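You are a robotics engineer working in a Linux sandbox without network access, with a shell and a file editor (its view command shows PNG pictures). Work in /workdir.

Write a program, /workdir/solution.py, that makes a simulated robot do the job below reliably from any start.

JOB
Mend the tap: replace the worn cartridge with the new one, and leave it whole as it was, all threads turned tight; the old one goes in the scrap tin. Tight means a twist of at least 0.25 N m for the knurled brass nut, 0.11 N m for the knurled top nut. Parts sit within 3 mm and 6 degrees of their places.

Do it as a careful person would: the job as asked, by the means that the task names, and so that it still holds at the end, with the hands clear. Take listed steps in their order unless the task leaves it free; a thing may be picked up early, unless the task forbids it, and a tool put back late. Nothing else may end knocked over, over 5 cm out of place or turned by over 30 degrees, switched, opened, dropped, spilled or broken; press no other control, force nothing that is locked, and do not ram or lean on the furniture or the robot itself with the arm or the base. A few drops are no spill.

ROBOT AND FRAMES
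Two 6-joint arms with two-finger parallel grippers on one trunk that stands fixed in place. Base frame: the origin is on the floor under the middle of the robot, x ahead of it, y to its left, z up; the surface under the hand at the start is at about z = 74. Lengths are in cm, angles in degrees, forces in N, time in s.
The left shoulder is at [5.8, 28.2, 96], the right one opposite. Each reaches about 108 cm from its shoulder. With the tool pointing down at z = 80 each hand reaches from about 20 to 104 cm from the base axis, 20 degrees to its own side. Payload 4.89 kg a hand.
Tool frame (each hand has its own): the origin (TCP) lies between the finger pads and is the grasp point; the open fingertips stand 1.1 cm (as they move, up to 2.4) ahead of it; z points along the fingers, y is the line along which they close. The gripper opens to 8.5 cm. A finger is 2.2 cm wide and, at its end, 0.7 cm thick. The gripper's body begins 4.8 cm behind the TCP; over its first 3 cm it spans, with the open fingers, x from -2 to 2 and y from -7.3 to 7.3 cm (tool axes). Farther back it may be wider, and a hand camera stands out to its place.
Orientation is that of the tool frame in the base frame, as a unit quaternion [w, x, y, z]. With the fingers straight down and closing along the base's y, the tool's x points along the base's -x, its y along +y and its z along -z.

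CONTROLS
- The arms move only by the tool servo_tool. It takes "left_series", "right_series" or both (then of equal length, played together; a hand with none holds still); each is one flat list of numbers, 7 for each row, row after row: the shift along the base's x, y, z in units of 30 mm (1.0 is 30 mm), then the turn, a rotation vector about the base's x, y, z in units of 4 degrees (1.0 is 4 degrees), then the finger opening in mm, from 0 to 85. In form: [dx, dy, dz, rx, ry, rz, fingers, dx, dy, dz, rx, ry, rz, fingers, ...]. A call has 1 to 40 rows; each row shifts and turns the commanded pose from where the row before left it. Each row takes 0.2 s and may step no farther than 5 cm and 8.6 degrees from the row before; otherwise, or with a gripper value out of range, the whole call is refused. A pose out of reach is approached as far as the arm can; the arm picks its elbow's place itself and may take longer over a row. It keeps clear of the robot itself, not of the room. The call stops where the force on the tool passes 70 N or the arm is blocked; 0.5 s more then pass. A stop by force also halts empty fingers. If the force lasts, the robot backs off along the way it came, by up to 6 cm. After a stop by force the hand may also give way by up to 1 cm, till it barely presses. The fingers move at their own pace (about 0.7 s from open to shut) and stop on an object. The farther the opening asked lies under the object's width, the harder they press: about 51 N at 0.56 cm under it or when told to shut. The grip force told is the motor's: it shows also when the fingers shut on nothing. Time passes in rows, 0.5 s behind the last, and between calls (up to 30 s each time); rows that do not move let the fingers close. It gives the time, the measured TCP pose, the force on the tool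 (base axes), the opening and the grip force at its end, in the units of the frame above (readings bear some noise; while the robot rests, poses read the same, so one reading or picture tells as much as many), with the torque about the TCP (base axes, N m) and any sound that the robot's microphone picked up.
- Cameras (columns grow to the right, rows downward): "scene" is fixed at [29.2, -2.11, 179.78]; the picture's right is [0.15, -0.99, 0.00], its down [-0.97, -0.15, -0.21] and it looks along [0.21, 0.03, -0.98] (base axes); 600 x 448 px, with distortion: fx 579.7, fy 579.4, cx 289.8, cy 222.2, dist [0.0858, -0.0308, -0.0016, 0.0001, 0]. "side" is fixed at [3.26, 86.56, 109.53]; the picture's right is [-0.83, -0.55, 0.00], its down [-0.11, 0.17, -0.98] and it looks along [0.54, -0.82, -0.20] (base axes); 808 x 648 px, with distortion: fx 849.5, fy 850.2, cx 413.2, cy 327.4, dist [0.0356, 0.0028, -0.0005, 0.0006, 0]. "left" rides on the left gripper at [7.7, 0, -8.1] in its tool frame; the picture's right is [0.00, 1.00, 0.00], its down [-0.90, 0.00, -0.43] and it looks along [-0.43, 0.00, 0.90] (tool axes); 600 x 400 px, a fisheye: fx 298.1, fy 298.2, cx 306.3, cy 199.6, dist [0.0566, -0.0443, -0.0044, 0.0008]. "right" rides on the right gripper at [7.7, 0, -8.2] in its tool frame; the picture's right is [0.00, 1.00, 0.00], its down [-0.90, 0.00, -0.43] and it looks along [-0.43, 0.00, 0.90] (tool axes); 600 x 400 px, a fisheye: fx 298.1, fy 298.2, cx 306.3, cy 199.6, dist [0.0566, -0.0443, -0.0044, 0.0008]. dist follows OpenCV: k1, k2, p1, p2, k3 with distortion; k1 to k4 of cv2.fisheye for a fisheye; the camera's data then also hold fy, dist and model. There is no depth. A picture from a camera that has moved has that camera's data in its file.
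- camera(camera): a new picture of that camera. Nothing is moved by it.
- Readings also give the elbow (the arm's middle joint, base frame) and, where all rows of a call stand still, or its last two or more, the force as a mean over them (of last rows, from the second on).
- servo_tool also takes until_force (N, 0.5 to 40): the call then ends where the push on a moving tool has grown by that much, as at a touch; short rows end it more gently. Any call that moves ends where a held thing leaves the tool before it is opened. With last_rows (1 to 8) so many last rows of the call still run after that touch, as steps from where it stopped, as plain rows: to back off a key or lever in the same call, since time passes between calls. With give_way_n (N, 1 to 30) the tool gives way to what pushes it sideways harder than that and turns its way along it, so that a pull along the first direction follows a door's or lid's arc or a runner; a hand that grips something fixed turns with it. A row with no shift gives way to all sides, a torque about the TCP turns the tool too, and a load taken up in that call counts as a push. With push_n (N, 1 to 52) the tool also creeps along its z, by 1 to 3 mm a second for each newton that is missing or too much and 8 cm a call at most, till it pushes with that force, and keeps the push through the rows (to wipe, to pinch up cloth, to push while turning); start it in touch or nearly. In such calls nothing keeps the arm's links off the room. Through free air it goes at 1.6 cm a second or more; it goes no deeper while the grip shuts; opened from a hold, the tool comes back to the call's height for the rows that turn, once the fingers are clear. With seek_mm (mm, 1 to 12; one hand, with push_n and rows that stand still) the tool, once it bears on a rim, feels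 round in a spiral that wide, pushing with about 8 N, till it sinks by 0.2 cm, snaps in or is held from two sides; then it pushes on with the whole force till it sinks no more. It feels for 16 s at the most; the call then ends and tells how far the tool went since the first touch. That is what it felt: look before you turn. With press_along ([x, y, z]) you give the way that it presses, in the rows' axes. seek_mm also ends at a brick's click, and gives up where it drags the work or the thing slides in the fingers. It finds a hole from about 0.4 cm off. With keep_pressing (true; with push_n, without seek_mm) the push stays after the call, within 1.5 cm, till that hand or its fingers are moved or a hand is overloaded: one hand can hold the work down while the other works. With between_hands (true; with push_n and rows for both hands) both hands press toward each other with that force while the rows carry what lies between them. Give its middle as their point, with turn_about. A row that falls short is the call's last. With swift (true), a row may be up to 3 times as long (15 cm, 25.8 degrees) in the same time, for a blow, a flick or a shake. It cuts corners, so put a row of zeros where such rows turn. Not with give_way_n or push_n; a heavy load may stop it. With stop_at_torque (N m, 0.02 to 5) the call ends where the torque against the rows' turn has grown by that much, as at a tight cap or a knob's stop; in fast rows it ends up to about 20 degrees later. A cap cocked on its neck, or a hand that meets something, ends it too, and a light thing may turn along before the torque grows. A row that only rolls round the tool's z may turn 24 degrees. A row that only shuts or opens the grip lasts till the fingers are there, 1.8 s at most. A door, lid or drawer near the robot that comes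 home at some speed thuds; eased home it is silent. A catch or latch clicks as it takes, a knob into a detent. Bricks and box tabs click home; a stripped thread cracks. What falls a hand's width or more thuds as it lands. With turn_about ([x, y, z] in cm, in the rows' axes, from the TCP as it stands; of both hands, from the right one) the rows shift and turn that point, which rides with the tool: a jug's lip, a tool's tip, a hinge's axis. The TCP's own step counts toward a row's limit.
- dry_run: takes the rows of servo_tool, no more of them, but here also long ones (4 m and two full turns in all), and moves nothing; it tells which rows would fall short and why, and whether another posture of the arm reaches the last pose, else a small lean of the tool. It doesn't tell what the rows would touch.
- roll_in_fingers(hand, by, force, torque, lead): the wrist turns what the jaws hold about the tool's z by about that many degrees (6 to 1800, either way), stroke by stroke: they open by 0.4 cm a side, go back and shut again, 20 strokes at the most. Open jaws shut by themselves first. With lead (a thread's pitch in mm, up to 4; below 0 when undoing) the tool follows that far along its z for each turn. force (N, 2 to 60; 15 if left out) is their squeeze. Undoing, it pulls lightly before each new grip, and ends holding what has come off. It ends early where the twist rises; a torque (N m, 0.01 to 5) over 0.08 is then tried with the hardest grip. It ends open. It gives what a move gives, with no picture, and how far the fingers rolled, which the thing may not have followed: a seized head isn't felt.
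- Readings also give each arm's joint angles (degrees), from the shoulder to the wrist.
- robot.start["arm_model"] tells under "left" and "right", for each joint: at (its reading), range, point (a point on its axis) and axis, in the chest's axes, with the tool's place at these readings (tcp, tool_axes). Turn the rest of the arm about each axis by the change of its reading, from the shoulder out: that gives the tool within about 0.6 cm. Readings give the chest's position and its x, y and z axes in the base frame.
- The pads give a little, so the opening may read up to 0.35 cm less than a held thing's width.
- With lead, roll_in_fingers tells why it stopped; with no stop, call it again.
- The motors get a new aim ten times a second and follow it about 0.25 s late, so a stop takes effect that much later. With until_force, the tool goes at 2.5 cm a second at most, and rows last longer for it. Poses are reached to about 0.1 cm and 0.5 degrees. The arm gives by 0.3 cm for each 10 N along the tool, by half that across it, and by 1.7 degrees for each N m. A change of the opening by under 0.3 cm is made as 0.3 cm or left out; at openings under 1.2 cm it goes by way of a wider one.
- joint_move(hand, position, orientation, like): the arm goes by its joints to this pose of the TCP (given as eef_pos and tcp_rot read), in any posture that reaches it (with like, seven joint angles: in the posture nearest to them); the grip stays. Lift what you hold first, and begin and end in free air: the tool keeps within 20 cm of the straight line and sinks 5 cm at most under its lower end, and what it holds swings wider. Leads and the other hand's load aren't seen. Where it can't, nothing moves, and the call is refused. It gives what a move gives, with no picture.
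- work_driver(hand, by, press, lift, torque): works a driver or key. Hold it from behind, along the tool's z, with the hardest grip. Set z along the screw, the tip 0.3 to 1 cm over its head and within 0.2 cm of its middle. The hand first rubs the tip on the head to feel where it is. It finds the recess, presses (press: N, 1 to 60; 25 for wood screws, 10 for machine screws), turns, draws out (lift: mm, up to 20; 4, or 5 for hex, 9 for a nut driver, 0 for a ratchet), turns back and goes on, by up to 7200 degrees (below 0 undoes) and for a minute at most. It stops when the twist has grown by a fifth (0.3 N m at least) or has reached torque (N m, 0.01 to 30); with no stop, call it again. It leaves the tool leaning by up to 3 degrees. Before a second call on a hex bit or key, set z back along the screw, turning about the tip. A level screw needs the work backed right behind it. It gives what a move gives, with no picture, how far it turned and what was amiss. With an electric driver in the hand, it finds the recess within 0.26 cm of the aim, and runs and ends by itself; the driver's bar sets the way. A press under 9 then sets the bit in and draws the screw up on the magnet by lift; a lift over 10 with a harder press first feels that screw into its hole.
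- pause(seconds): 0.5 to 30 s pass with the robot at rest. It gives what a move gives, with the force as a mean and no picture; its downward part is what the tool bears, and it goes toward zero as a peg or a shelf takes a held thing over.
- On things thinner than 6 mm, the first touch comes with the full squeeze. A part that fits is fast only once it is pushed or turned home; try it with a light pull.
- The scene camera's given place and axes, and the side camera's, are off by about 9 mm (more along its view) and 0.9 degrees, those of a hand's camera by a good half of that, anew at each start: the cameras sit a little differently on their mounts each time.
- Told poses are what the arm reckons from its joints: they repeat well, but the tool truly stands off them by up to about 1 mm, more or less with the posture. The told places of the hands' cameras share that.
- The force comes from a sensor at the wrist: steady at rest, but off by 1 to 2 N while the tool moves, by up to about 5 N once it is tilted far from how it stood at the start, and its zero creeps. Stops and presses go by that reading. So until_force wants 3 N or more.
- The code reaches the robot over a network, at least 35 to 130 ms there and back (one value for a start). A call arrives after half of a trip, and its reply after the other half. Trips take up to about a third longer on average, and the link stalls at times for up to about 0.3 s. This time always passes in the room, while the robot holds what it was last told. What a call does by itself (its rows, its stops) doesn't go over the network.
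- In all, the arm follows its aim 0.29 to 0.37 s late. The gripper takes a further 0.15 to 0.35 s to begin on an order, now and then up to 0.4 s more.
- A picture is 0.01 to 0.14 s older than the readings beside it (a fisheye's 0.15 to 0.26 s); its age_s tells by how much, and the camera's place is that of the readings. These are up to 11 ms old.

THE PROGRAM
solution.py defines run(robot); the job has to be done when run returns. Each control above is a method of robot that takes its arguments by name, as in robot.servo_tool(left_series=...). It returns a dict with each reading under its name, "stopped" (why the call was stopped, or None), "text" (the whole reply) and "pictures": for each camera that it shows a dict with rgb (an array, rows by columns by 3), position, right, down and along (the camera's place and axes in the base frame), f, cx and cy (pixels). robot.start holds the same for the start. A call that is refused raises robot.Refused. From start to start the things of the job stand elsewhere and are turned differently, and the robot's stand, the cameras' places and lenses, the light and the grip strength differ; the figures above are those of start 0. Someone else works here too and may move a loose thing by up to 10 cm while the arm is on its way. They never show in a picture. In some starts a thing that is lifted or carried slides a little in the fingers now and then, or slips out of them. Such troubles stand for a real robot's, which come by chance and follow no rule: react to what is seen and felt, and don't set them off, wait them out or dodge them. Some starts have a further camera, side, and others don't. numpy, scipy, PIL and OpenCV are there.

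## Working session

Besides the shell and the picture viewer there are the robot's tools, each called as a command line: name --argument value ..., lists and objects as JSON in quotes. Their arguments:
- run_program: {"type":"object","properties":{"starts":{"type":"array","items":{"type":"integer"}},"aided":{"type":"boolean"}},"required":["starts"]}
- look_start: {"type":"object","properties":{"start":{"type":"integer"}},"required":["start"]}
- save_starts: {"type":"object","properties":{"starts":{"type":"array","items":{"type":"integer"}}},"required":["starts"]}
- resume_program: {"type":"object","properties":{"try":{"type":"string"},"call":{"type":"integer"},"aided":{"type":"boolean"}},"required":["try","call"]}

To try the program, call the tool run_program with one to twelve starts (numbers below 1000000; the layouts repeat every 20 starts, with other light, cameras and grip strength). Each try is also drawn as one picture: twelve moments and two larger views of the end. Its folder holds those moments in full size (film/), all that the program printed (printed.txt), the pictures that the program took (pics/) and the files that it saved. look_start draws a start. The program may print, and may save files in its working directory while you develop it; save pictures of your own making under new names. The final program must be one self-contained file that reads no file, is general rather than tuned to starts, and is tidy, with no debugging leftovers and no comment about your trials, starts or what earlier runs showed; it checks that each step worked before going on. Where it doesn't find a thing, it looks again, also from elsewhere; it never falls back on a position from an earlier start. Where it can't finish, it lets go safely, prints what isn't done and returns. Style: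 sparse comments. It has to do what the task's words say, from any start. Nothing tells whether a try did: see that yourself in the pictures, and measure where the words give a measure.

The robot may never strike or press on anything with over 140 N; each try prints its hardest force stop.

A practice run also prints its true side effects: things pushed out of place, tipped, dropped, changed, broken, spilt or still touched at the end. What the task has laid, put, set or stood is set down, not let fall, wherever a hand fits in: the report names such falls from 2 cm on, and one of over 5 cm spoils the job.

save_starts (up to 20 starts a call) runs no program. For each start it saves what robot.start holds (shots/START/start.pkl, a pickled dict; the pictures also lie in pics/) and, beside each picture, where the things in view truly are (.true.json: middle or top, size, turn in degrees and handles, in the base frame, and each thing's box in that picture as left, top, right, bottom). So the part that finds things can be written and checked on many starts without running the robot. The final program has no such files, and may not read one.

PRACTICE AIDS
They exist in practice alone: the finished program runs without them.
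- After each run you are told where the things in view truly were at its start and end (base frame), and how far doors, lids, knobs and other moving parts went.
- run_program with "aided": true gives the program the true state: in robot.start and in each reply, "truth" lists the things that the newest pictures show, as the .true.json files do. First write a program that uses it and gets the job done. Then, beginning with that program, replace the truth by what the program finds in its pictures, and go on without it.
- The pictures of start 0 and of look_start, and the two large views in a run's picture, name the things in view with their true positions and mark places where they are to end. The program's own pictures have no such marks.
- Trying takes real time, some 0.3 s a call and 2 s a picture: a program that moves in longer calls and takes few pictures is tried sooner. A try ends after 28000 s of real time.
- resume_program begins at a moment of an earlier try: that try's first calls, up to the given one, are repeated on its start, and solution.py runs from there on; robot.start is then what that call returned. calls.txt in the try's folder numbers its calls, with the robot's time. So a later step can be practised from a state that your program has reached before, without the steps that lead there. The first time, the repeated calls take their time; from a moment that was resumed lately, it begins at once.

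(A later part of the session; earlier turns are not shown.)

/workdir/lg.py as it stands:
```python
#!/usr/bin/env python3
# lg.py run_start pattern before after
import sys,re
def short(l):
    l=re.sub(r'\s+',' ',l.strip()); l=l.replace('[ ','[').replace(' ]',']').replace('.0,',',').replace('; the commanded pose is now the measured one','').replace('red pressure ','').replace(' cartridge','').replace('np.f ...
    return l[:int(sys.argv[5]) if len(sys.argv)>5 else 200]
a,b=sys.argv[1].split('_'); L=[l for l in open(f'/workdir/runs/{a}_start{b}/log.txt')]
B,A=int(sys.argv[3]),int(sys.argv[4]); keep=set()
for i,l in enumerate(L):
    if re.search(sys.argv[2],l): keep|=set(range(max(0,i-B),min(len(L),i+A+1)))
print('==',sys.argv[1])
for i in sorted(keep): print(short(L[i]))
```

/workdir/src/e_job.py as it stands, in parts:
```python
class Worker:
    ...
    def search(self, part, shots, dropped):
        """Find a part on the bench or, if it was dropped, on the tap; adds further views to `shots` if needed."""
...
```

```bash
cd /workdir && python3 lg.py 030_305 'INJECT' 1 42 200; python3 lg.py 030_304 'INJECT' 1 6 220
```

```text
== 030_305
[187.7] !! ['heard: thud'] [79.6 18.59 88.57 5.73 -0.35] 4.48 [-0.1 0.3 0.2]
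[187.7] INJECT handle [-3.31 10.7 14.65 5.73 -0.35]
[187.7] SETBACK it slipped out of the fingers
[192.0] pic 033_overview [68.43 23.24 111.99 -0.33 5.27] handle(76.7, 27.1, 75.5, 45, 90)
[194.4] pic 034_overview [68.43 5.23 111.96 -0.33 5.04]
[196.7] pic 035_overview [73.89 -8.32 109.93 -0.35 6.42]
[196.7] find_leaflet [86.91 39.39] 8.50 0.56
[196.7] find_wall [112.41 21.39] 0.00 0.42
[196.7] find_tin [76.91 -9.61] 0.00 0.95
[196.7] still new 0.44
[196.7] still top nut 0.51
[196.7] suspect handle [74.91 25.64] 0.64 [74.4 24.07 75.46] 160.98 0.36
[196.7] suspect handle [77.66 27.89] 0.42 [74.43 23.96 75.42] 171.13 0.35
[196.7] suspect handle [80.16 30.39] 0.10 [79.35 28.8 76.05] 168.34 0.33
[196.7] suspect handle [81.66 14.14] 0.09 [79.71 11.78 75.51] 179.19 0.26
[196.7] suspect handle [73.41 22.39] 0.09 [74.32 23.93 75.83] 159.72 0.35
[208.0] pic 036_close_looks_handle [75.94 29.46 83.89 -90.25 20.11]
[211.6] pic 037_close_looks_handle [72.83 26.28 83.86 -0.23 20.04]
[215.3] pic 038_close_looks_handle [75.95 23.23 83.84 89.57 20.03]
[217.9] pic 039_close_looks_handle [75.95 26.23 84.4 134.82 0.11]
[217.9] inspect handle [75.84 26.29 73.92] (([74.35, 24.66, 75.9]), ([-0.16, 0.05, -0.99]), (47.19698414089109)) 0.29
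[232.1] pic 040_close_looks_handle [74.98 28.28 83.93 -60.2 20.07]
[234.9] pic 041_close_looks_handle [73.45 25.59 83.96 0. 20.15]
[238.7] pic 042_close_looks_handle [76.57 22.5 83.96 90. 20.04]
[241.3] pic 043_close_looks_handle [76.57 25.54 84.5 134.72 0.08]
[241.3] inspect handle [76.46 25.6 73.92] (([74.3 , 24.88, 76.23]), ([-0.03, -0.18, -0.98]), (45.518396459788065)) 0.34
[256.4] pic 044_close_looks_handle [82.89 11.11 96.17 -90.21 20.19]
[260.0] pic 045_close_looks_handle [79.82 7.95 96.12 -0.17 20.28]
[262.9] pic 046_close_looks_handle [81.29 5.32 96.08 59.69 19.92]
[266.1] pic 047_close_looks_handle [82.83 7.99 96.57 134.87 0.26]
[266.1] perched handle (([83.61, 7.15, 85.39]), (4.5789615955813465), (73.95037348143231)) 0.21
[273.4] pic 048_overview_handle [71.9 1.07 110.13 74.68 36.73]
[277.3] pic 049_overview_handle [62.38 -14.6 110.06 -0.22 5.04]
[277.3] suspect handle [75.16 26.14] 0.64 [74.44 23.98 75.11] 160.92 0.36
[277.3] suspect handle [77.91 28.39] 0.42 [74.43 24.02 75.18] 160.41 0.36
[277.3] suspect handle [72.91 23.39] 0.15 [73.98 23.52 76.35] 150.71 0.34
[277.3] suspect handle [83.16 15.64] 0.12 [79.6 15.2 75.69] 178.03 0.23
[277.3] suspect handle [90.91 17.64] 0.08 [93.19 19.71 76.35] 170.31 0.27
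[290.4] pic 050_close_looks_handle [74.84 28.57 84.01 -60.31 19.96]
[293.3] pic 051_close_looks_handle [73.26 25.92 84.01 -0.09 20.15]
[297.0] pic 052_close_looks_handle [76.37 22.8 83.99 89.64 20.11]
[299.6] pic 053_close_looks_handle [76.37 25.92 84.54 134.72 0.11]
[299.6] inspect handle [76.37 25.76 73.92] (([74.31, 24.84, 76.13]), ([-0.02, -0.18, -0.98]), (45.87665366212359)) 0.35
[314.2] pic 054_close_looks_handle [74.84 28.55 83.9 -60.19 19.91]
== 030_304
[165.8] !! ['heard: thud'] [63.21 -10.35 92.45 59.9 0.] 3.00 [-0.2 0.3 0.1]
[165.8] INJECT top nut [5.31 -3.29 18.45 59.9 0.]
[165.8] SETBACK it slipped out of the fingers
[170.6] pic 028_overview [44.49 7.64 112.05 0.22 4.93] top nut(62.2, -9.6, 75.7, -20, 0)
[173.1] pic 029_overview [44.46 -10.45 111.98 0.23 4.93]
[175.6] pic 030_overview [50.5 -24.42 110.04 0.23 4.93] worn(57.9, -7, 83.1, -90, 0)
[175.6] find_leaflet [63.9 23.69] -11.75 0.63
[175.6] find_wall [87.4 6.44] 0.00 0.48
[258.6] !! ['heard: thud'] [54.12 -14.82 92.23 22.49 -0.11] 5.91 [0.2 0. -0.4]
[258.6] INJECT dome [-3.78 -7.76 18.23 22.49 -0.11]
[258.6] SETBACK it slipped out of the fingers
[259.9] !! ['heard: thud'] [54.11 -14.8 92.24 22.49 -0.25] 6.45 [0.09 0.04 -0.21]
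[263.3] !! ['heard: thud'] [44.55 7.65 112.05 0.23 4.93] 6.03 [0.09 0.09 0.15]
[263.3] pic 044_overview [44.55 7.65 112.05 0.23 4.93] dome(161.1, 182.6, 2.8, 176, 113)
[265.8] pic 045_overview [44.58 -10.36 111.99 0.23 4.93] dome(161.1, 180, 2.7, 124, 132)
[268.3] pic 046_overview [50.55 -24.31 110.02 0.23 4.93]
```

```bash
cd /workdir && python3 pk.py 2 1 030_305/036 030_305/037 030_305/038 030_305/039 && cat src/b2_fit.py
```

```text
class Place(namedtuple("Place", "at axes")):
    """Where a thing is: the middle of its underside, and its axes (lever, side, top) as columns."""

    def apply(self, points):
        return self.at + np.asarray(points) @ self.axes.T

    def carry(self, inner):
        return Place(self.apply(inner.at), self.axes @ inner.axes)

    def inverse(self):
        return Place(-self.at @ self.axes, self.axes.T)

    def nudged(self, shift, turn=(0, 0, 0), about=(0, 0, 0)):
        """Shifted, and turned by a rotation vector about one of its own points."""
        axes = Rotation.from_rotvec(np.radians(turn)).as_matrix() @ self.axes
        return Place(self.apply(about) + shift - axes @ about, axes)

    @property
    def turn(self):
        return bearing(self.axes[:, 0])

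    @property
    def lean(self):
        return np.degrees(np.arccos(np.clip(self.axes[2, 2], -1, 1)))


def standing(xy, z, turn=0.0, lean=0.0):
    return Place(at_height(xy, z), attitude(turn, lean) * [-1, 1, -1])


def hand_frame(pose):
    return Place(pose[:3], attitude(*pose[3:]))


def girth(part, z):
    """Outer radius of a part at some height above its underside."""
    radii, heights = np.transpose(part.profile)
    return np.interp(z, heights, radii)


def lever_half(x):
    return 1.15 - 0.03 * x


@cache
def edges(part):
    """Pieces of edge: middle, run, the normals of the two faces that meet there, and whether it shows as a line."""
    profile = np.array(part.profile, float)
    slopes = np.diff(profile, axis=0)
    normals = slopes[:, ::-1] * [1, -1] / norm(slopes)[:, None]
    pieces = []

    def round_about(section, angles):
        return at_height(section[0] * heading(angles), section[1])

    for corner, before, after in zip(profile[1:-1], normals, normals[1:]):
        count = int(corner[0] * 14) + 4
        angles = np.arange(count) * 360 / count
        line = not 0.8 < before @ after < 0.999
        pieces.append([round_about(corner, angles), round_about((corner[0] * 2 * np.pi / count, 0), angles + 90),
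                       round_about(before, angles), round_about(after, angles), np.full(count, line)])
    angles = np.arange(0, 360, 10.0)
    for start, slope, normal in zip(profile, slopes, normals):
        count = int(np.ceil(norm(slope) / 0.45)) * (normal[0] > 0.1)
        for share in (np.arange(count) + 0.5) / max(count, 1):
            pieces.append([round_about(start + share * slope, angles), round_about(slope / count, angles),
                           round_about(normal, angles - 5), round_about(normal, angles + 5), np.zeros(36, bool)])
    if part is HANDLE:
        lines = [((x, s * lever_half(x)), (0.45, -0.014 * s)) for x in np.arange(2.1, 8.2, 0.45) for s in (-1, 1)]
        middles, runs = np.swapaxes(lines + [((LEVER_TIP, y), (0, 0.45)) for y in (-0.45, 0, 0.45)], 0, 1)
        for z, up in zip(LEVER, (-1, 1)):
            face = np.tile([0, 0, up], (len(middles), 1))
            pieces.append([at_height(middles, z), at_height(runs, 0.0), face, face, np.ones(len(middles), bool)])
    return [np.concatenate(column) for column in zip(*pieces)]


def edge_map(shot, blur):
    """Per pixel: the direction of the edge there (as a doubled angle), of length near 1 on its crest."""
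    image = np.log(shot.rgb.astype(np.float32) + 25)
    gx, gy = (ndimage.gaussian_filter(image, (blur, blur, 0), order) for order in ((0, 1, 0), (1, 0, 0)))
    field = np.stack([(gx * gx - gy * gy).mean(-1), (2 * gx * gy).mean(-1)], -1)
    strength = np.sqrt(norm(field)) + 1e-6
    crest = ndimage.maximum_filter(strength, int(2 * blur) * 2 + 1) + 0.02 / blur
    return field / (strength * crest)[..., None]


class Outline:
    """The edges of a part that the given pictures can show while it stays near a place."""

    def __init__(self, part, place, shots, blur):
        middles, runs, first, second, lines = edges(part)
        self.views = []
        for shot in shots:
            sight = place.inverse().apply(shot.place) - middles
            front = np.stack([np.sum(sight * first, 1) > 0, np.sum(sight * second, 1) > 0])
            shown = np.where(lines, front.any(0), front[0] != front[1])
            way = middles + sight / norm(sight)[:, None] * np.array([0.3, 0.7, 1.2, 2, 3, 4.5])[:, None, None]
            shown &= np.all(norm(way[..., :2]) > girth(part, way[..., 2]) - 0.08, 0)
            pixels = shot.project(place.apply(middles[shown]))
            run = shot.project(place.apply(middles[shown] + 0.01 * runs[shown])) - pixels
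            across = heading(2 * bearing(run.T) + 180) * norm(run)[:, None]
            self.views.append((shot, shot.edge_map(blur), middles[shown], across))
        self.length = sum(norm(view[3]).sum() for view in self.views) + 1e-9

    def score(self, place, shifts=((0, 0, 0),)):
        total = 0
        for shot, image, middles, across in self.views:
            found = shot.sample(place.apply(middles) + np.array(shifts)[:, None], image)
            total = total + np.maximum(np.sum(found * across, -1), 0).sum(-1)
        return total / self.length


FREE = np.diag([1, 1, 1, 20, 20, 20.0])


def refine(part, shots, place, moves, blurs=(2.0, 1.0)):
    """Fit a part's edges to the pictures; each row of `moves` is a free [shift, turn]. Returns place and score."""
    moves, about = np.array(moves, float), middle(part)
    for blur in blurs:
        outline = Outline(part, place, shots, blur)

        def moved(amounts):
            return place.nudged(*np.split(amounts @ moves, 2), about)

        simplex = np.vstack([np.zeros(len(moves)), np.eye(len(moves)) * 0.06 * blur])
        fit = minimize(lambda amounts: -outline.score(moved(amounts))[0], simplex[0], method="Nelder-Mead",
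                       options=dict(initial_simplex=simplex, xatol=0.005, fatol=1e-4))
        place = moved(fit.x)
    return place, -fit.fun


@cache
def shape(part):
    """Points all over the surface of a part."""
    profile = np.array(part.profile, float)
    sections = np.concatenate([np.linspace(a, b, int(norm(b - a) / 0.5) + 2)[1:] for a, b in zip(profile, profile[1:])])
    rings = [at_height(r * heading(np.linspace(0, 360, 4 * int(r * 3.5) + 4, endpoint=False)), z) for r, z in sections]
    lever = [(x, s * lever_half(x), z) for x in np.arange(2, 8.6, 0.5) for s in (-1, 0, 1) for z in LEVER]
    return np.concatenate(rings + [lever] * (part is HANDLE))


def middle(part):
    return np.array([2.5 if part is HANDLE else 0, 0, min(part.height / 2, 3.3)])


def resting(part, spot, turn=0.0, lean=0.0):
    """The place of a part that lies with its middle over a spot."""
    axes = standing(spot, 0, turn, lean).axes
    return Place(at_height(spot[:2] - (axes @ middle(part))[:2], spot[2] - (shape(part) @ axes[2]).min()), axes)


def scan(part, shots, place, shifts, blur=2.0):
    """The best of the given shifts of a place, and its score."""
    shifts = np.reshape(shifts, (-1, 3))
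    scores = Outline(part, place, shots, blur).score(place, shifts)
    return place.nudged(shifts[scores.argmax()]), scores.max()


def follow(part, shots, place, half=1.0, blurs=(2.0, 1.0)):
    """Exact place of a part that lies about where it is thought to, and a score."""
    turns = part is HANDLE or 20 < place.lean < 160
    rough = [scan(part, shots, place.nudged(0, (0, 0, turn)), at_height(grid((0, 0), half, 0.2), 0.0), blurs[0])
             for turn in (range(-24, 25, 4) if turns else [0])]
    place, _ = max(rough, key=lambda r: r[1])
    return refine(part, shots, place, FREE[[0, 1, 5][:2 + turns]], blurs)


def locate(part, shots, spot, half, step, blurs=(2.0, 1.0), hints=()):
    """Place of a part that has come to rest near a spot in any way, and a score."""
    if part is HANDLE:
        ways = {lean: range(0, 360, 8) for lean in (0, 180)}
    elif part in CARTRIDGES:
        ways = {0: [0], 90: range(0, 360, 8), 60: range(0, 360, 12)}
    else:
        ways = {0: [0], 90: range(0, 180, 15)} if part is RING else {0: [0], 90: range(0, 360, 15), 180: [0]}
    shifts = at_height(grid((0, 0), half, step), 0.0)
    starts = [scan(part, shots, hint, shifts, blurs[0])[0] for hint in hints]
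    for lean, turns in ways.items():
        rough = [scan(part, shots, resting(part, spot, turn, lean), shifts, blurs[0]) for turn in turns]
        starts += [place for place, _ in sorted(rough, key=lambda r: -r[1])[:2]]
    fits = [refine(part, shots, place, FREE, blurs) for place in starts]
    return max(fits, key=lambda fit: fit[1] - 0.008 * min(abs(wrap(fit[0].lean, 90)), 4))


def locate_perched(part, shots, tap):
    """Place of a part that lies about level somewhere on top of the tap, and a score."""
    shifts = at_height(grid((0, 0), 2.4 if part is TOP_NUT else 1.0, 0.2), 0.0)
    turns = range(0, 360, 8) if part is HANDLE else [180]
    if part in CARTRIDGES:
        part = part._replace(profile=((0, 4.2), (1.75, 4.2), *part.profile[2:]))
    rough = [scan(part, shots, standing(tap, tap[2] + z, turn), shifts)
             for z in np.arange(part.seat, min(part.seat + 4.5, 14), 0.3) for turn in turns]
    return refine(part, shots, max(rough, key=lambda r: r[1])[0], FREE)


def unhidden(shot, cloud):
    """Per pixel: 1 where none of a cloud of points is in view."""
    mask = np.ones(shot.rgb.shape[:2], np.uint8)
    for pixel, radius in zip(shot.project(cloud).astype(int), 0.6 * shot.K[0, 0] / norm(cloud - shot.place)):
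        cv2.circle(mask, pixel.tolist(), int(radius), 0, -1)
    return mask


def changes(before, after, points, cloud):
    """How much each place looks as if something new lay there; the pictures come in pairs from the same poses."""
    total = count = 0
    for pair in zip(before, after):
        seen = np.all([shot.sample(points, unhidden(shot, cloud)) > 0.99 for shot in pair], 0)
        old, new = (np.log(shot.sample(points, cv2.GaussianBlur(shot.rgb, (0, 0), 1.0)) + 25) for shot in pair)
        new -= np.median((new - old)[seen], 0)
        beyond = new - np.clip(new, ndimage.minimum_filter(old, (3, 3, 1)), ndimage.maximum_filter(old, (3, 3, 1)))
        change = np.clip((np.ptp(beyond, axis=-1) + 0.4 * np.abs(beyond).mean(-1) - 0.04) / 0.2, 0, 1)
        total = total + seen * change * (0.65 - 0.35 * pair[1].sample(points, woodness(pair[1])))
        count = count + seen
    return total / np.maximum(count, 1.5)
```

View /workdir/v/m.png

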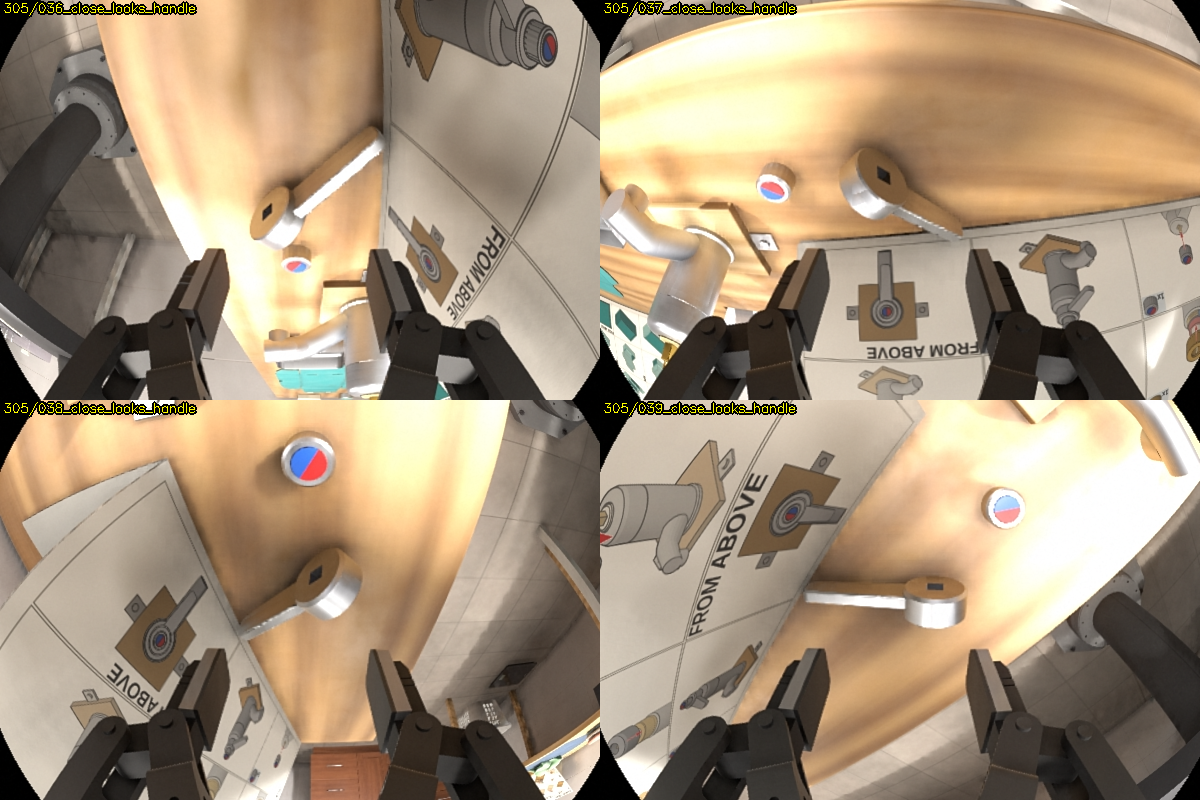

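```bash
cd /workdir && python3 lg.py 030_302 'new\(|lug|ease new|pushed new|proud new|STEP fit|slide new' 0 0 210; python3 lg.py 030_303 'new\(|lug|ease new|pushed new|proud new|STEP fit|slide new' 0 0 210
```

```text
== 030_302
[426.6] STEP fit the new
[667.1] pic 093_read_lug_new [79.2 51.23 86.35 60. -0.04]
[667.1] lug [75.5 44.96 73.96] 0.63 (([75.51, 44.96]), (-173.83672414658065))
[787.2] pic 113_read_lug_new [75.87 22.81 86.47 30.13 0.25]
[787.2] lug [69.42 19.27 73.96] 0.61 (([69.44, 19.28]), (119.83599577045294))
[803.8] slide new -0.30 0.32
[807.8] ease new 0 0 0 -0.27
[823.9] pushed new -0.04 [-2.55 -1.46 25.32]
[829.8] proud new -0.01
[830.9] STEP fit the pressure ring
[864.9] STEP fit the brass nut
[990.6] STEP fit the dome
[1142.9] STEP fit the handle
[1176.1] STEP fit the top nut
== 030_303
[424.1] STEP fit the new
[438.6] pic 065_read_lug_new [78.49 19.33 86.23 30.02 -0.11]
[438.6] lug [72.07 15.56 73.85] 0.53 (([72.09, 15.56]), (8.20920705191341))
[457.4] slide new -0.03 0.35
[461.7] ease new 0 0 0 -0.21
[477.1] pushed new -0.08 [-5.4 0.61 26.47]
[483.5] proud new -0.01
[484.7] STEP fit the pressure ring
[526.8] STEP fit the brass nut
[664.2] STEP fit the dome
[719.8] STEP fit the handle
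[753.7] STEP fit the top nut
```

```bash
cd /workdir && cat > tr.py <<'E'
import sys,re
for rs in sys.argv[2:]:
    a,b=rs.split('_'); print('==',rs)
    for l in open(f'runs/{a}_start{b}/log.txt'):
        m=re.search(r'(%s)[a-z ]*\(([^)]*)\)'%sys.argv[1],l)
        if m and ' pic ' in l: print(l[:8],l.split('pic ')[1].split()[0],m.group(1),m.group(2))
E
python3 tr.py 'new cart' 030_302 030_303 030_301 030_306 030_307; python3 tr.py handle 030_302 030_303 030_301
```

```text
== 030_302
[   6.6] 000_find_tap new cart 93.5, 3.4, 78.6, 89.0, 0
[1030.5] 139_gripped_dome new cart 82.8, 8.0, 83.1, -96.0, 0
== 030_303
[   7.2] 000_find_tap new cart 72.2, 15.6, 78.6, 98.0, 0
[ 792.9] 105_gripped_top new cart 82.9, 7.9, 83.1, -87.0, 0
== 030_301
[   7.6] 000_find_tap new cart 93.8, -7.2, 78.6, 68.0, 0
[ 463.7] 068_gripped_new new cart 93.9, -7.3, 78.7, 68.0, 1
[ 475.6] 069_overview new cart 89.4, -11.4, 76.0, -56.0, 87
[ 535.3] 081_carried_new new cart 95.2, -21.2, 79.2, -91.0, 90
[ 546.4] 082_close_looks_new new cart 95.2, -21.6, 75.7, -90.0, 90
[ 572.5] 086_gripped_new new cart 95.2, -21.5, 75.7, -90.0, 90
[ 582.3] 087_overview new cart 73.1, -16.8, 75.9, 90.0, 90
[ 723.6] 113_close_looks_new new cart 68.0, -16.9, 75.9, 90.0, 90
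[ 748.2] 117_gripped_new new cart 68.1, -16.9, 75.9, 90.0, 90
[ 754.6] 118_carried_new new cart 95.2, -36.0, 79.4, 90.0, 90
[ 764.0] 119_close_looks_new new cart 95.2, -36.0, 75.9, 90.0, 90
[ 793.6] 124_carried_new new cart 93.5, -21.1, 82.1, -9.0, 1
[ 803.1] 125_close_looks_new new cart 93.5, -21.1, 78.6, -9.0, 0
[ 831.2] 131_gripped_new new cart 93.5, -21.1, 78.7, -9.0, 0
[ 836.6] 132_slide new cart 82.9, -7.0, 90.7, -90.0, 0
[ 862.6] 133_after_new new cart 82.9, -7.0, 83.2, -90.0, 0
[1118.1] 163_after_brass new cart 82.9, -7.0, 83.1, -91.0, 0
== 030_306
[   7.3] 000_find_tap new cart 72.0, 13.4, 78.6, -87.0, 0
[ 465.1] 062_gripped_new new cart 72.0, 13.4, 78.7, -87.0, 0
[ 472.2] 063_slide new cart 82.9, -2.0, 90.8, -89.0, 0
[ 500.8] 064_after_new new cart 82.9, -2.0, 83.2, -89.0, 2
[ 673.2] 078_after_brass new cart 82.8, -2.0, 83.1, -90.0, 0
== 030_307
[   8.6] 000_find_tap new cart 72.0, 22.5, 78.6, -96.0, 0
[1096.4] 172_gripped_pressure new cart 82.9, 7.9, 83.2, -90.0, 0
[1505.3] 221_after_brass new cart 82.9, 7.9, 83.1, -90.0, 0
== 030_302
[   6.6] 000_find_tap handle 79.8, 8.0, 86.0, -90.0, 0
[  76.0] 018_stroke_top handle 79.7, 8.0, 86.0, -90.0, 0
[ 142.7] 026_gripped_top handle 79.7, 8.0, 85.8, -90.0, 4
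[ 174.0] 031_gripped_handle handle 79.7, 8.0, 85.9, -90.0, 4
[ 181.6] 032_carried_handle handle 75.6, 24.7, 78.3, 165.0, 4
[ 191.8] 033_overview handle 75.6, 24.6, 74.9, 165.0, 0
[1169.0] 160_slide handle 79.7, 8.0, 90.7, -90.0, 0
[1176.1] 161_after_handle handle 79.7, 8.0, 86.0, -91.0, 1
[1286.7] 176_stroke_top handle 79.7, 8.0, 86.0, -91.0, 0
== 030_303
[   7.2] 000_find_tap handle 79.8, 8.0, 86.0, -90.0, 0
[  77.2] 018_stroke_top handle 79.7, 8.0, 86.0, -90.0, 1
[ 792.9] 105_gripped_top handle 79.8, 7.8, 85.8, -87.0, 4
[ 895.0] 120_stroke_top handle 79.8, 7.8, 85.8, -87.0, 5
[ 923.5] 123_stroke_top handle 79.8, 7.8, 85.8, -87.0, 4
[ 933.6] 124_stroke_top handle 79.8, 7.8, 85.9, -87.0, 3
[ 943.7] 125_stroke_top handle 79.8, 7.8, 85.9, -87.0, 2
[ 958.9] 127_stroke_top handle 79.8, 7.8, 86.0, -87.0, 1
[ 974.4] 128_stroke_top handle 79.8, 7.8, 86.0, -87.0, 0
== 030_301
[   7.6] 000_find_tap handle 79.7, -7.0, 86.0, -90.0, 0
[  76.3] 018_stroke_top handle 79.7, -7.0, 86.0, -90.0, 1
[ 177.5] 032_carried_handle handle 73.2, 1.2, 78.3, -75.0, 1
[ 187.2] 033_overview handle 73.2, 1.2, 74.9, -75.0, 0
[1300.5] 194_slide handle 79.7, -6.9, 90.6, -91.0, 0
[1307.1] 195_after_handle handle 79.8, -7.0, 85.8, -91.0, 5
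[1367.0] 205_stroke_top handle 79.8, -7.0, 85.8, -91.0, 4
[1378.2] 206_stroke_top handle 79.8, -7.0, 85.9, -91.0, 3
[1386.2] 207_stroke_top handle 79.8, -7.0, 85.9, -91.0, 2
[1401.6] 209_stroke_top handle 79.8, -7.0, 86.0, -91.0, 1
[1417.4] 210_stroke_top handle 79.8, -7.0, 86.0, -91.0, 0
```

```bash
cd /workdir && ls runs/030_start302 | head -300 | tr '\n' ' ' | cut -c1-1500; echo; python3 lg.py 030_302 'STEP fit the new' 0 95 190 | grep -v 'overview\|close_looks\|find_\|still' 
```

```text
000_find_tap.pk 001_find_tap.pk 002_overview.pk 003_overview.pk 004_overview.pk 005_overview.pk 006_overview.pk 007_survey.pk 008_survey.pk 009_survey.pk 010_survey.pk 011_survey.pk 012_survey.pk 013_survey.pk 014_survey.pk 015_overview.pk 016_overview.pk 017_overview.pk 018_stroke_top.pk 019_stroke_top.pk 020_stroke_top.pk 021_stroke_top.pk 022_stroke_top.pk 023_stroke_top.pk 024_stroke_top.pk 025_stroke_top.pk 026_gripped_top.pk 027_carried_top.pk 028_overview.pk 029_overview.pk 030_overview.pk 031_gripped_handle.pk 032_carried_handle.pk 033_overview.pk 034_overview.pk 035_overview.pk 036_gripped_dome.pk 037_overview.pk 038_overview.pk 039_overview.pk 040_close_looks_dome.pk 041_close_looks_dome.pk 042_close_looks_dome.pk 043_close_looks_dome.pk 044_overview.pk 045_overview.pk 046_overview.pk 047_gripped_brass.pk 048_carried_brass.pk 049_overview.pk 050_overview.pk 051_overview.pk 052_gripped_pressure.pk 053_carried_pressure.pk 054_overview.pk 055_overview.pk 056_overview.pk 057_gripped_worn.pk 058_carried_worn.pk 059_overview.pk 060_overview.pk 061_overview.pk 062_overview.pk 063_overview.pk 064_overview.pk 065_close_looks_new.pk 066_close_looks_new.pk 067_close_looks_new.pk 068_close_looks_new.pk 069_gripped_new.pk 070_overview.pk 071_overview.pk 072_overview.pk 073_close_looks_new.pk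 074_close_looks_new.pk 075_close_looks_new.pk 076_close_looks_new.pk 077_close_looks_new.pk 078_close_looks_new.pk 079_close_looks_new.pk 080_close_looks_new.pk 081_gripped_new.pk 082_carrie

== 030_302
[426.6] STEP fit the new
[450.2] inspect new [93.27 3.32 73.96] (([93.35, 3.27, 74.05]), ([-0.01, -0. , 1.]), (2.330179828203654)) 0.52
[450.2] rearrange new 0 [92.95 3.47 81.19 -30. 15.] [(0, 0, 6.5)] [69.76 4.63 81.19 -150. 15.]
[466.6] pic 069_gripped_new [92.89 3.4 81.15 -29.78 15.05]
[470.1] INJECT new [5.56 -6.56 13.66 -52.55 15.21]
[470.1] SETBACK it slipped out of the fingers
[479.5] suspect new [96.91 6.42] 0.99 [96.58 4.24 75.48] 85.70 0.52
[479.5] suspect new [97.41 9.92] 0.70 [96.53 4.22 75.58] 86.52 0.52
[479.5] suspect new [95.41 3.17] 0.39 [97.44 8.13 75.83] 88.66 0.38
[479.5] suspect new [91.91 3.42] 0.22 [93.73 5.46 74.11] 72.65 0.28
[479.5] suspect new [98.91 3.42] 0.19 [97.26 8.17 76.03] 89.55 0.38
[490.9] inspect new [97.24 7.44 73.96] (([96.43, 4.24, 75.62]), ([0.25, 0.97, -0.]), (-12.115643739295052)) 0.64
[493.0] inspect new [97.26 7.44 73.96] (([96.4 , 4.24, 75.63]), ([0.25, 0.97, 0.]), (-16.77971531838535)) 0.65
[504.3] shove new [96.4 4.24 75.63] [0.25 0.97 0.] [95.67 1.71 77.53 30. 40.] [-1.29 4.83 0.] 0.40
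[511.3] inspect new [96.33 10.81 73.96] (([96.26, 8.64, 75.46]), ([0.34, 0.94, 0.]), (179.976491270928)) 0.55
[521.5] shove new [96.26 8.64 75.46] [0.34 0.94 0.] [97.84 6.47 77.35 30. 40.] [-2.17 1.25 0.] 0.40
[527.4] inspect new [95.85 12.63 73.96] (([94.94, 10.4 , 75.31]), ([0.49, 0.87, 0.03]), (-172.4685889302914)) 0.54
[541.1] drag new [94.94 10.4 75.31] [0.49 0.87 0.03] [95.55 12.44 79.77 30. 20.] [-3.54 -3.54 0.]
[550.7] inspect new [94.1 10.79 73.96] (([91.18, 6.76, 75.5]), ([0.5 , 0.87, 0.02]), (-131.6357664995012)) 0.54
[563.4] shove new [91.18 6.76 75.5] [0.5 0.87 0.02] [93.14 4.42 77.48 -150. -20.] [-1.25 2.17 0.] 0.40
[581.5] inspect new [91.94 11.14 73.96] (([89.91, 9.16, 75.61]), ([0.71, 0.7 , 0.02]), (144.70393995040558)) 0.56
[581.5] rearrange new 90 [90.94 10.17 76.87 44.52 15.] [(0, 0, 6.5)] [70.91 30.25 76.93 -90. 13.85]
[592.4] pic 081_gripped_new [90.93 10.18 76.9 44.44 15.25]
[600.0] pic 082_carried_new [70.88 30.27 80.45 -89.99 13.89]
[603.5] set down new [70.91 30.25 76.93 -90. 13.85] 0.03
[617.2] inspect new [70.91 28.42 73.96] (([70.92, 31.75, 75.64]), ([-0. , -1. , 0.01]), (14.461666029065983)) 0.51
[617.2] rearrange new 0 [70.91 28.98 76.47 -90.15 -45.] [(0, 0, 6.5)] [75.41 45.72 76.74 -90. 44.4]
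[634.6] pic 087_gripped_new [70.88 28.94 76.46 -90.17 -44.97]
[640.0] pic 088_carried_new [75.41 45.65 80.14 -90.08 44.39]
[643.5] set down new [75.41 45.72 76.74 -90. 44.4] 0.07
[658.9] inspect new [75.41 44.92 73.96] (([75.54, 44.87, 74.04]), ([-0.01, 0.02, 1.]), (2.550287860583233)) 0.45
[667.1] pic 093_read_lug_new [79.2 51.23 86.35 60. -0.04]
[667.1] lug [75.5 44.96 73.96] 0.63 (([75.51, 44.96]), (-173.83672414658065))
[669.3] pic 094_take_new [75.45 44.81 87.52 36.11 -0.22]
[669.3] see new [75.52 44.94 73.96] -173.84 0.51
[677.1] pic 095_gripped_new [75.52 44.86 81.09 36.11 0.29]
[680.4] INJECT new [-8.06 30.41 15.4 35.17 0.43]
[680.4] SETBACK it slipped out of the fingers
[689.3] suspect new [73.16 45.42] 1.00 [74.33 42.51 75.49] 87.97 0.60
```

```bash
cd /workdir && cat src/b_see.py | sed -n '/def find_lug/,/^def [a-z_]*(.*$/p' ; grep -n "def " src/b_see.py; ls runs/030_start302/*.txt runs/030_start302/*.json 2>/dev/null
```

```text
def find_lug(shot, near, z):
    """Centre and lug direction of the new cartridge, seen from straight above its shoulder."""
    blue = coolness(shot.rgb)
    centre, share = fit_circle(shot, blue, near, z, 1.75)
    angles = np.arange(0, 360, 1.0)
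    rim = shot.sample(at_height(centre + heading(angles)[:, None] * np.linspace(1.82, 1.98, 5)[:, None], z), blue).mean(1)
    bump = ndimage.uniform_filter1d(rim, 15, mode="wrap")
    bump -= (np.roll(bump, 20) + np.roll(bump, -20)) / 2
    top = int(bump.argmax())
    offsets = np.arange(-18, 19)
    weight = np.maximum(rim[(top + offsets) % 360] - (rim[(top + offsets) % 360].max() - bump[top] / 2) + bump[top] / 4, 0)
    others = bump[np.abs(wrap(angles - top)) > 25].max()
    if share < 0.6 or bump[top] < max(0.06, 2 * others):
        return None
    return centre, wrap(top + offsets @ weight / weight.sum())


def find_wall(shots, tap):
3:def hsv(rgb):
8:def tint(rgb, hue, width):
14:def redness(rgb):
18:def blueness(rgb):
22:def chroma(rgb):
26:def ring_mean(image, step, inner, outer):
32:def peak(score, points):
37:def fit_circle(shot, image, centre, z, radius):
53:def badge_score(view, step):
59:def find_badge(shot, near, half, z):
66:def measure_badge(shot, near, half, z):
74:def calibrate(shots, near, z):
81:    def misfit(v):
92:def brassiness(rgb):
97:def woodness(shot):
109:def bare_map(shots, points, z):
115:def local(points, angle):
119:def box_distance(points, half):
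124:def match_outline(image, points, distance, size, band, angles, allowed=True):
128:    def attempt(angle):
143:def find_leaflet(shots, tap):
150:def tin_distance(points):
154:def find_tin(shots, tap):
163:def find_cartridge(shots, tap):
171:def coolness(rgb):
176:def find_lug(shot, near, z):
193:def find_wall(shots, tap):
runs/030_start302/calls.txt
runs/030_start302/log.txt
runs/030_start302/printed.txt
```

```bash
cd /workdir && python3 lg.py 030_302 'pic 113' 0 60 190 | grep -v 'overview\|close_looks\|find_\|still' | cut -c1-170; python3 pk.py 3 1 crop=100,60,500,400 030_302/113 030_302/114 030_302/115 030_302/116 030_302/117 030_302/118
```

```text
== 030_302
[787.2] pic 113_read_lug_new [75.87 22.81 86.47 30.13 0.25]
[787.2] lug [69.42 19.27 73.96] 0.61 (([69.44, 19.28]), (119.83599577045294))
[789.3] pic 114_take_new [69.48 19.14 87.52 29.66 0.06]
[789.3] see new [69.41 19.25 73.96] 119.84 0.48
[798.1] pic 115_gripped_new [69.43 19.22 81.07 30.16 0.27]
[803.8] pic 116_slide [82.94 7.93 93.12 89.84 -0.]
[803.8] slide new -0.30 0.32
[807.8] ease new 0 0 0 -0.27
[823.9] pushed new -0.04 [-2.55 -1.46 25.32]
[829.8] proud new -0.01
[829.8] fitted new -0.01
[830.9] pic 117_after_new [82.92 7.96 92.15 90.32 -0.08]
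[830.9] STEP fit the pressure ring
[843.6] pic 121_take_pressure [69.41 13.55 82.91 75.3 0.07]
[843.6] see pressure ring [69.33 13.42 73.96] 135.00 0.63
[851.6] pic 122_gripped_pressure [69.29 13.37 76.55 74.73 0.07]
[856.4] pic 123_slide [82.86 7.92 92.2 119.9 -0.2]
[856.4] slide pressure ring -0.13 0.53
[862.2] ease pressure ring 0 0 0 0.08
[863.6] fitted pressure ring 0.00
[864.9] pic 124_after_pressure [82.88 7.89 92.21 119.74 0.06]
[864.9] STEP fit the brass nut
[879.7] pic 128_take_brass [75.43 36.02 83.02 30.13 0.19]
[879.7] see brass nut [75.4 36.02 73.96] -60.00 0.65
[888.5] pic 129_gripped_brass [75.35 36.06 76.48 29.54 -0.44]
[895.9] pic 130_slide [82.89 7.91 92.15 119.74 -0.21]
[895.9] slide brass nut -0.05 0.47
[901.2] ease brass nut 0 0 0 0.00
[905.3] twist brass nut 120.00 0.04 [1.2 -0.9 4.3] 37.30 False
[913.6] twist brass nut 240.00 0.04 [4.2 -3.6 1.8] 45.80 False
[921.8] twist brass nut 360.00 0.04 [4.5 -3.6 1.1] 45.80 False
[929.6] twist brass nut 480.00 0.05 [4.2 -3.5 1.5] 36.60 False
[938.9] twist brass nut 600.00 -0.03 [1.7 -2.4 -2.7] 46.10 False
[947.9] twist brass nut 720.00 -0.02 [1.5 -2.2 1.6] 45.50 False
[955.7] twist brass nut 840.00 0.04 [4.5 -3.7 1.1] 36.40 False
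[964.8] twist brass nut 960.00 -0.02 [1.9 -1.9 -0.9] 45.70 False
[972.8] twist brass nut 1040.00 0.01 [2.7 -1.4 1.5] 36.80 False
[973.9] twist brass nut 1046.00 0.05 [-0.1 -0.5 2.6] 37.00 False
```

View /workdir/v/m.png

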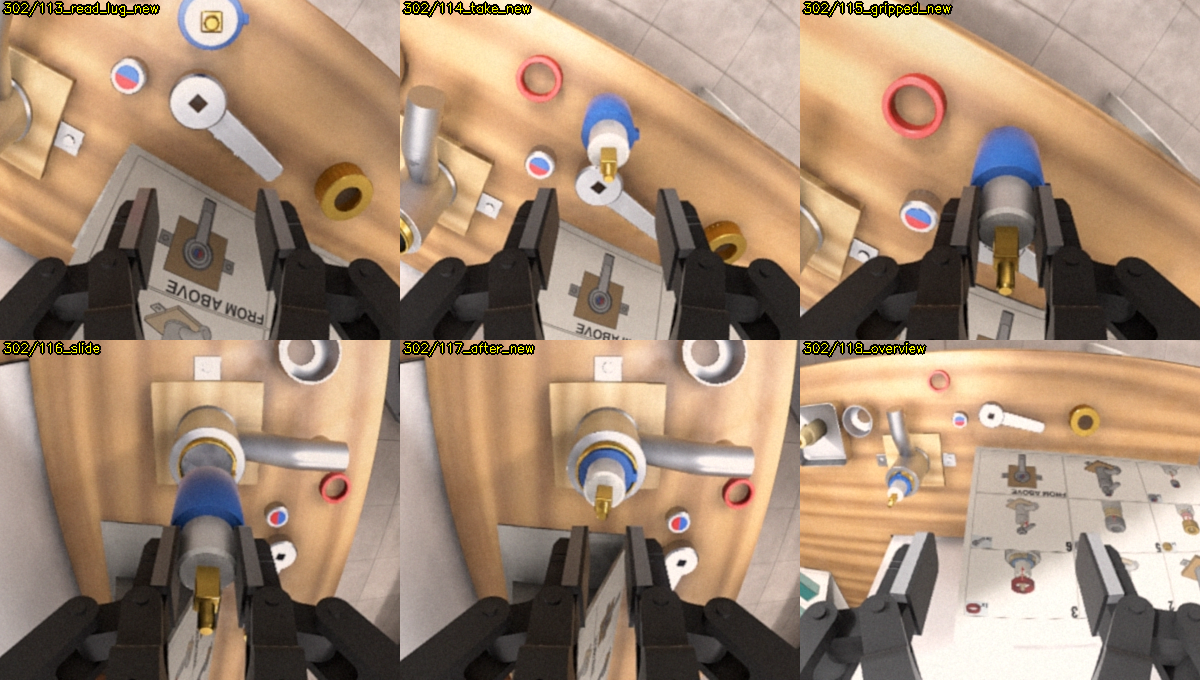

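```bash
cd /workdir && ls runs/030_start302 | sed -n '117,165p' | tr '\n' ' '; python3 pk.py 4 3 crop=255,130,355,260 030_302/117 030_302/124 030_302/after_brass 030_302/after_dome 030_306/after_new 030_306/after_pressure 030_306/after_brass 030_306/after_dome; python3 lg.py 030_302 'after_new|after_pressure|after_brass|after_dome|twist brass nut 10|twist brass nut 11' 0 0
```

```text
116_slide.pk 117_after_new.pk 118_overview.pk 119_overview.pk 120_overview.pk 121_take_pressure.pk 122_gripped_pressure.pk 123_slide.pk 124_after_pressure.pk 125_overview.pk 126_overview.pk 127_overview.pk 128_take_brass.pk 129_gripped_brass.pk 130_slide.pk 131_after_brass.pk 132_overview.pk 133_overview.pk 134_overview.pk 135_close_looks_dome.pk 136_close_looks_dome.pk 137_close_looks_dome.pk 138_close_looks_dome.pk 139_gripped_dome.pk 140_carried_dome.pk 141_close_looks_dome.pk 142_close_looks_dome.pk 143_close_looks_dome.pk 144_close_looks_dome.pk 145_gripped_dome.pk 146_carried_dome.pk 147_close_looks_dome.pk 148_close_looks_dome.pk 149_close_looks_dome.pk 150_close_looks_dome.pk 151_take_dome.pk 152_gripped_dome.pk 153_slide.pk 154_after_dome.pk 155_overview.pk 156_overview.pk 157_overview.pk 158_take_handle.pk 159_gripped_handle.pk 160_slide.pk 161_after_handle.pk 162_overview.pk 163_overview.pk 164_overview.pk == 030_302
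[830.9] pic 117_after_new [82.92 7.96 92.15 90.32 -0.08]
[864.9] pic 124_after_pressure [82.88 7.89 92.21 119.74 0.06]
[972.8] twist brass nut 1040.00 0.01 [2.7 -1.4 1.5] 36.80 False
[973.9] twist brass nut 1046.00 0.05 [-0.1 -0.5 2.6] 37.00 False
[974.9] twist brass nut 1052.00 0.06 [1.8 -1.2 1.9] 36.00 False
[976.0] twist brass nut 1058.00 0.20 [0.4 -0.2 2.7] 36.40 False
[977.0] twist brass nut 1061.00 0.34 [0.3 -0.7 2.4] 36.90 False
[978.1] twist brass nut 1064.00 0.44 [0.3 -0.7 1.9] 36.60 False
[980.8] twist brass nut 1067.00 0.49 [1.8 -2. 1.2] 36.30 False
[990.6] pic 131_after_brass [82.88 7.92 92.14 12.97 0.01]
[1142.9] pic 154_after_dome [82.86 7.95 92.18 60. -0.06] dome(83, 8, 83.3, -100, 0)
```

View /workdir/v/m.png

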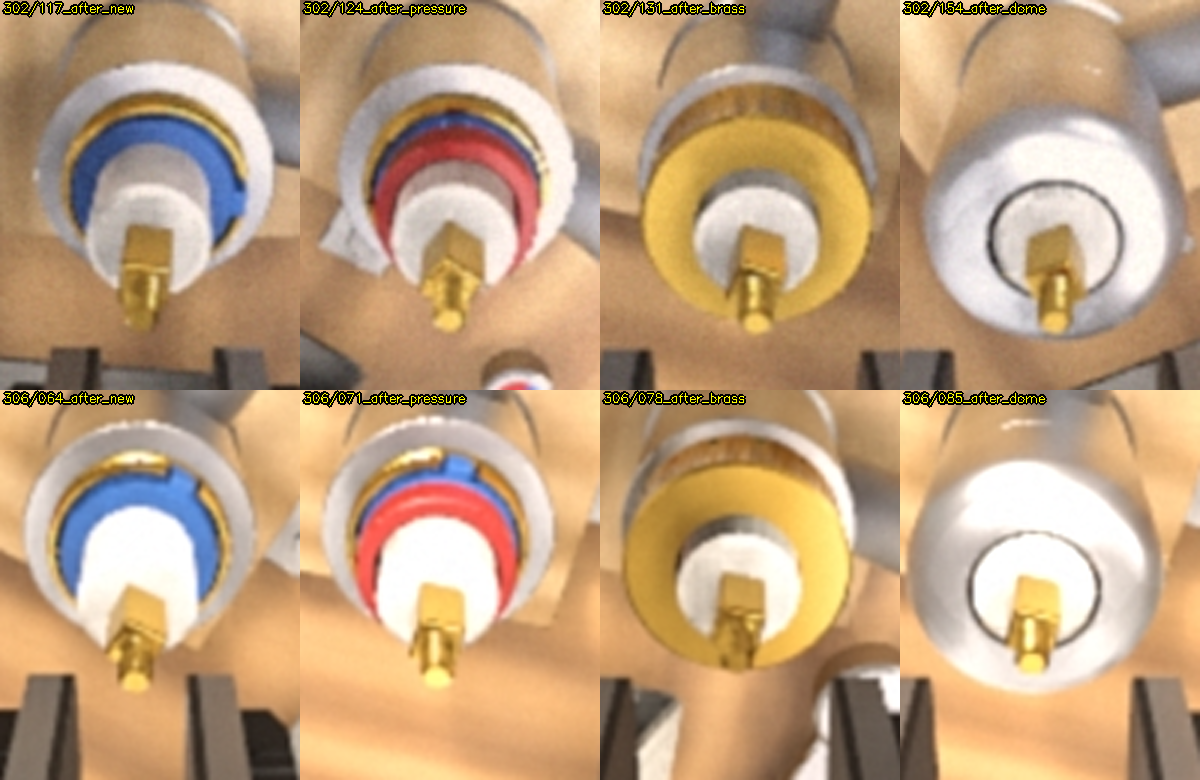

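```bash
cd /workdir && cat > tr2.py <<'E'
import glob,re,sys
for f in sorted(glob.glob('runs/*/log.txt')):
    if int(f[5:8])<int(sys.argv[1]): continue
    out=[]; seated=False
    for l in open(f):
        m=re.search(r'new cartridge\(([^)]*)\)',l)
        if m and ' pic ' in l:
            v=[float(x) for x in m.group(1).split(',')]
            if v[2]>82.5 and abs(v[3]+90)<15: out.append('%s:%d'%(re.sub(r'^\d+_','',l.split('pic ')[1].split()[0])[:11],v[3]+90))
        m=re.search(r'ease new cartridge (\S+) (\S+) (\S+)',l)
        if m and m.group(1)!='0': out.append('E'+m.group(3))
    if out: print(f[5:17].replace('start',''),*out)
E
python3 tr2.py 12
```

```text
013_0/l over_new:0 in_new:0 fail_new:0
013_21/ over_new:0 in_new:0 after_brass:-1 after_top:-2
013_4/l over_new:0 in_new:1
014_10/ over_new:1 in_new:1 after_new:1
014_13/ over_new:0 in_new:0 after_new:0
014_3/l over_new:0 in_new:0 after_new:0 after_brass:0
014_4/l over_new:0 in_new:0 after_new:1
014_6/l lifted_new:3 lifted_new:3 over_new:0 in_new:0 after_new:0 after_press:0 after_brass:0
014_7/l lifted_new:-6 lifted_new:-6 lifted_new:-6 lifted_new:-7
014_8/l over_new:0 in_new:0 after_new:0 after_brass:0
014_9/l over_new:0 in_new:0 after_new:0 after_brass:0
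016_4/l has_slid_ne:0 after_new:0 has_slid_ne:0 after_new:0 has_slid_ne:-1 after_new:-1 gripped_new:-1 has_slid_ne:0 after_new:0 has_slid_ne:0 after_new:0 has_slid_ne:0 after_new:0 has_slid_ne:0 after_new:0
016_8/l has_slid_ne:0 after_new:0 gripped_new:0 has_slid_ne:-1 after_new:-1 has_slid_ne:0 after_new:0 has_slid_ne:0 after_new:0 has_slid_ne:0 after_new:0 has_slid_ne:-1 after_new:-1 gripped_new:-1 has_slid_ne:0 after_new:0
017_0/l has_slid_ne:1 after_new:1 after_press:1
017_13/ has_slid_ne:0 after_new:0 after_brass:0
017_2/l has_slid_ne:-1 has_slid_ne:1 after_new:1 after_press:1
017_5/l has_slid_ne:0 after_new:0
017_9/l has_slid_ne:0 after_new:0 after_brass:-1
018_1/l has_slid_ne:-1 after_new:-1 after_brass:-1
018_12/ has_slid_ne:0 has_slid_ne:1 after_new:1 after_press:1 after_brass:1
018_13/ has_slid_ne:0 after_new:0 after_brass:0
018_14/ has_slid_ne:-1 after_new:-1 after_brass:-1
018_15/ has_slid_ne:0 after_new:0 after_brass:0
018_2/l has_slid_ne:0 after_new:0
018_4/l has_slid_ne:0 after_new:1 after_brass:0
019_10/ slide:-1 after_new:-1 after_brass:-1
019_18/ slide:0 after_new:0
019_19/ slide:0 after_new:0 after_brass:0
019_3/l slide:0 after_new:0 after_brass:0
019_6/l slide:1 after_new:1 after_brass:0
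019_7/l slide:0 after_new:0 after_brass:0
025_111 slide:0 after_new:0 after_brass:0
025_117 slide:0 after_new:0 after_brass:0
025_120 slide:2 after_new:2 after_brass:1
025_121 slide:2 after_new:2 after_press:2 after_brass:2
025_122 slide:0 after_new:0 after_press:0 after_brass:0
025_124 slide:0 after_new:0 after_press:0 after_brass:0
025_126 slide:0 after_new:0 after_brass:0
025_129 slide:0 after_new:0 after_brass:0
025_132 slide:1 after_new:1 after_brass:1
025_133 slide:0 after_new:0 after_brass:0
025_134 slide:0 after_new:0 after_press:0 after_brass:0
025_135 slide:-1 after_new:-1 after_press:-1 after_brass:-1
026_140 slide:0 after_new:0 after_brass:0 after_top:-1
026_143 slide:0 after_new:0 after_brass:-1
026_146 slide:-1 after_new:-1 carried_bra:0 after_brass:0
026_148 slide:0 after_new:0 after_brass:-1
026_150 slide:-1 after_new:-1 after_brass:-1
026_152 slide:0 after_new:0 after_brass:0
026_156 slide:0 after_new:0 after_press:0 after_brass:0
026_158 slide:0 after_new:0 after_brass:0
028_203 slide:0 after_new:0 after_press:0 after_brass:0
028_206 slide:0 after_new:0 after_brass:0
028_226 slide:1 after_new:1 after_brass:0
030_300 slide:0 after_new:0 after_press:0
030_301 slide:0 after_new:0 after_brass:-1
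030_302 gripped_dom:-6
030_303 gripped_top:3
030_306 slide:1 after_new:1 after_brass:0
030_307 gripped_pre:0 after_brass:0
```

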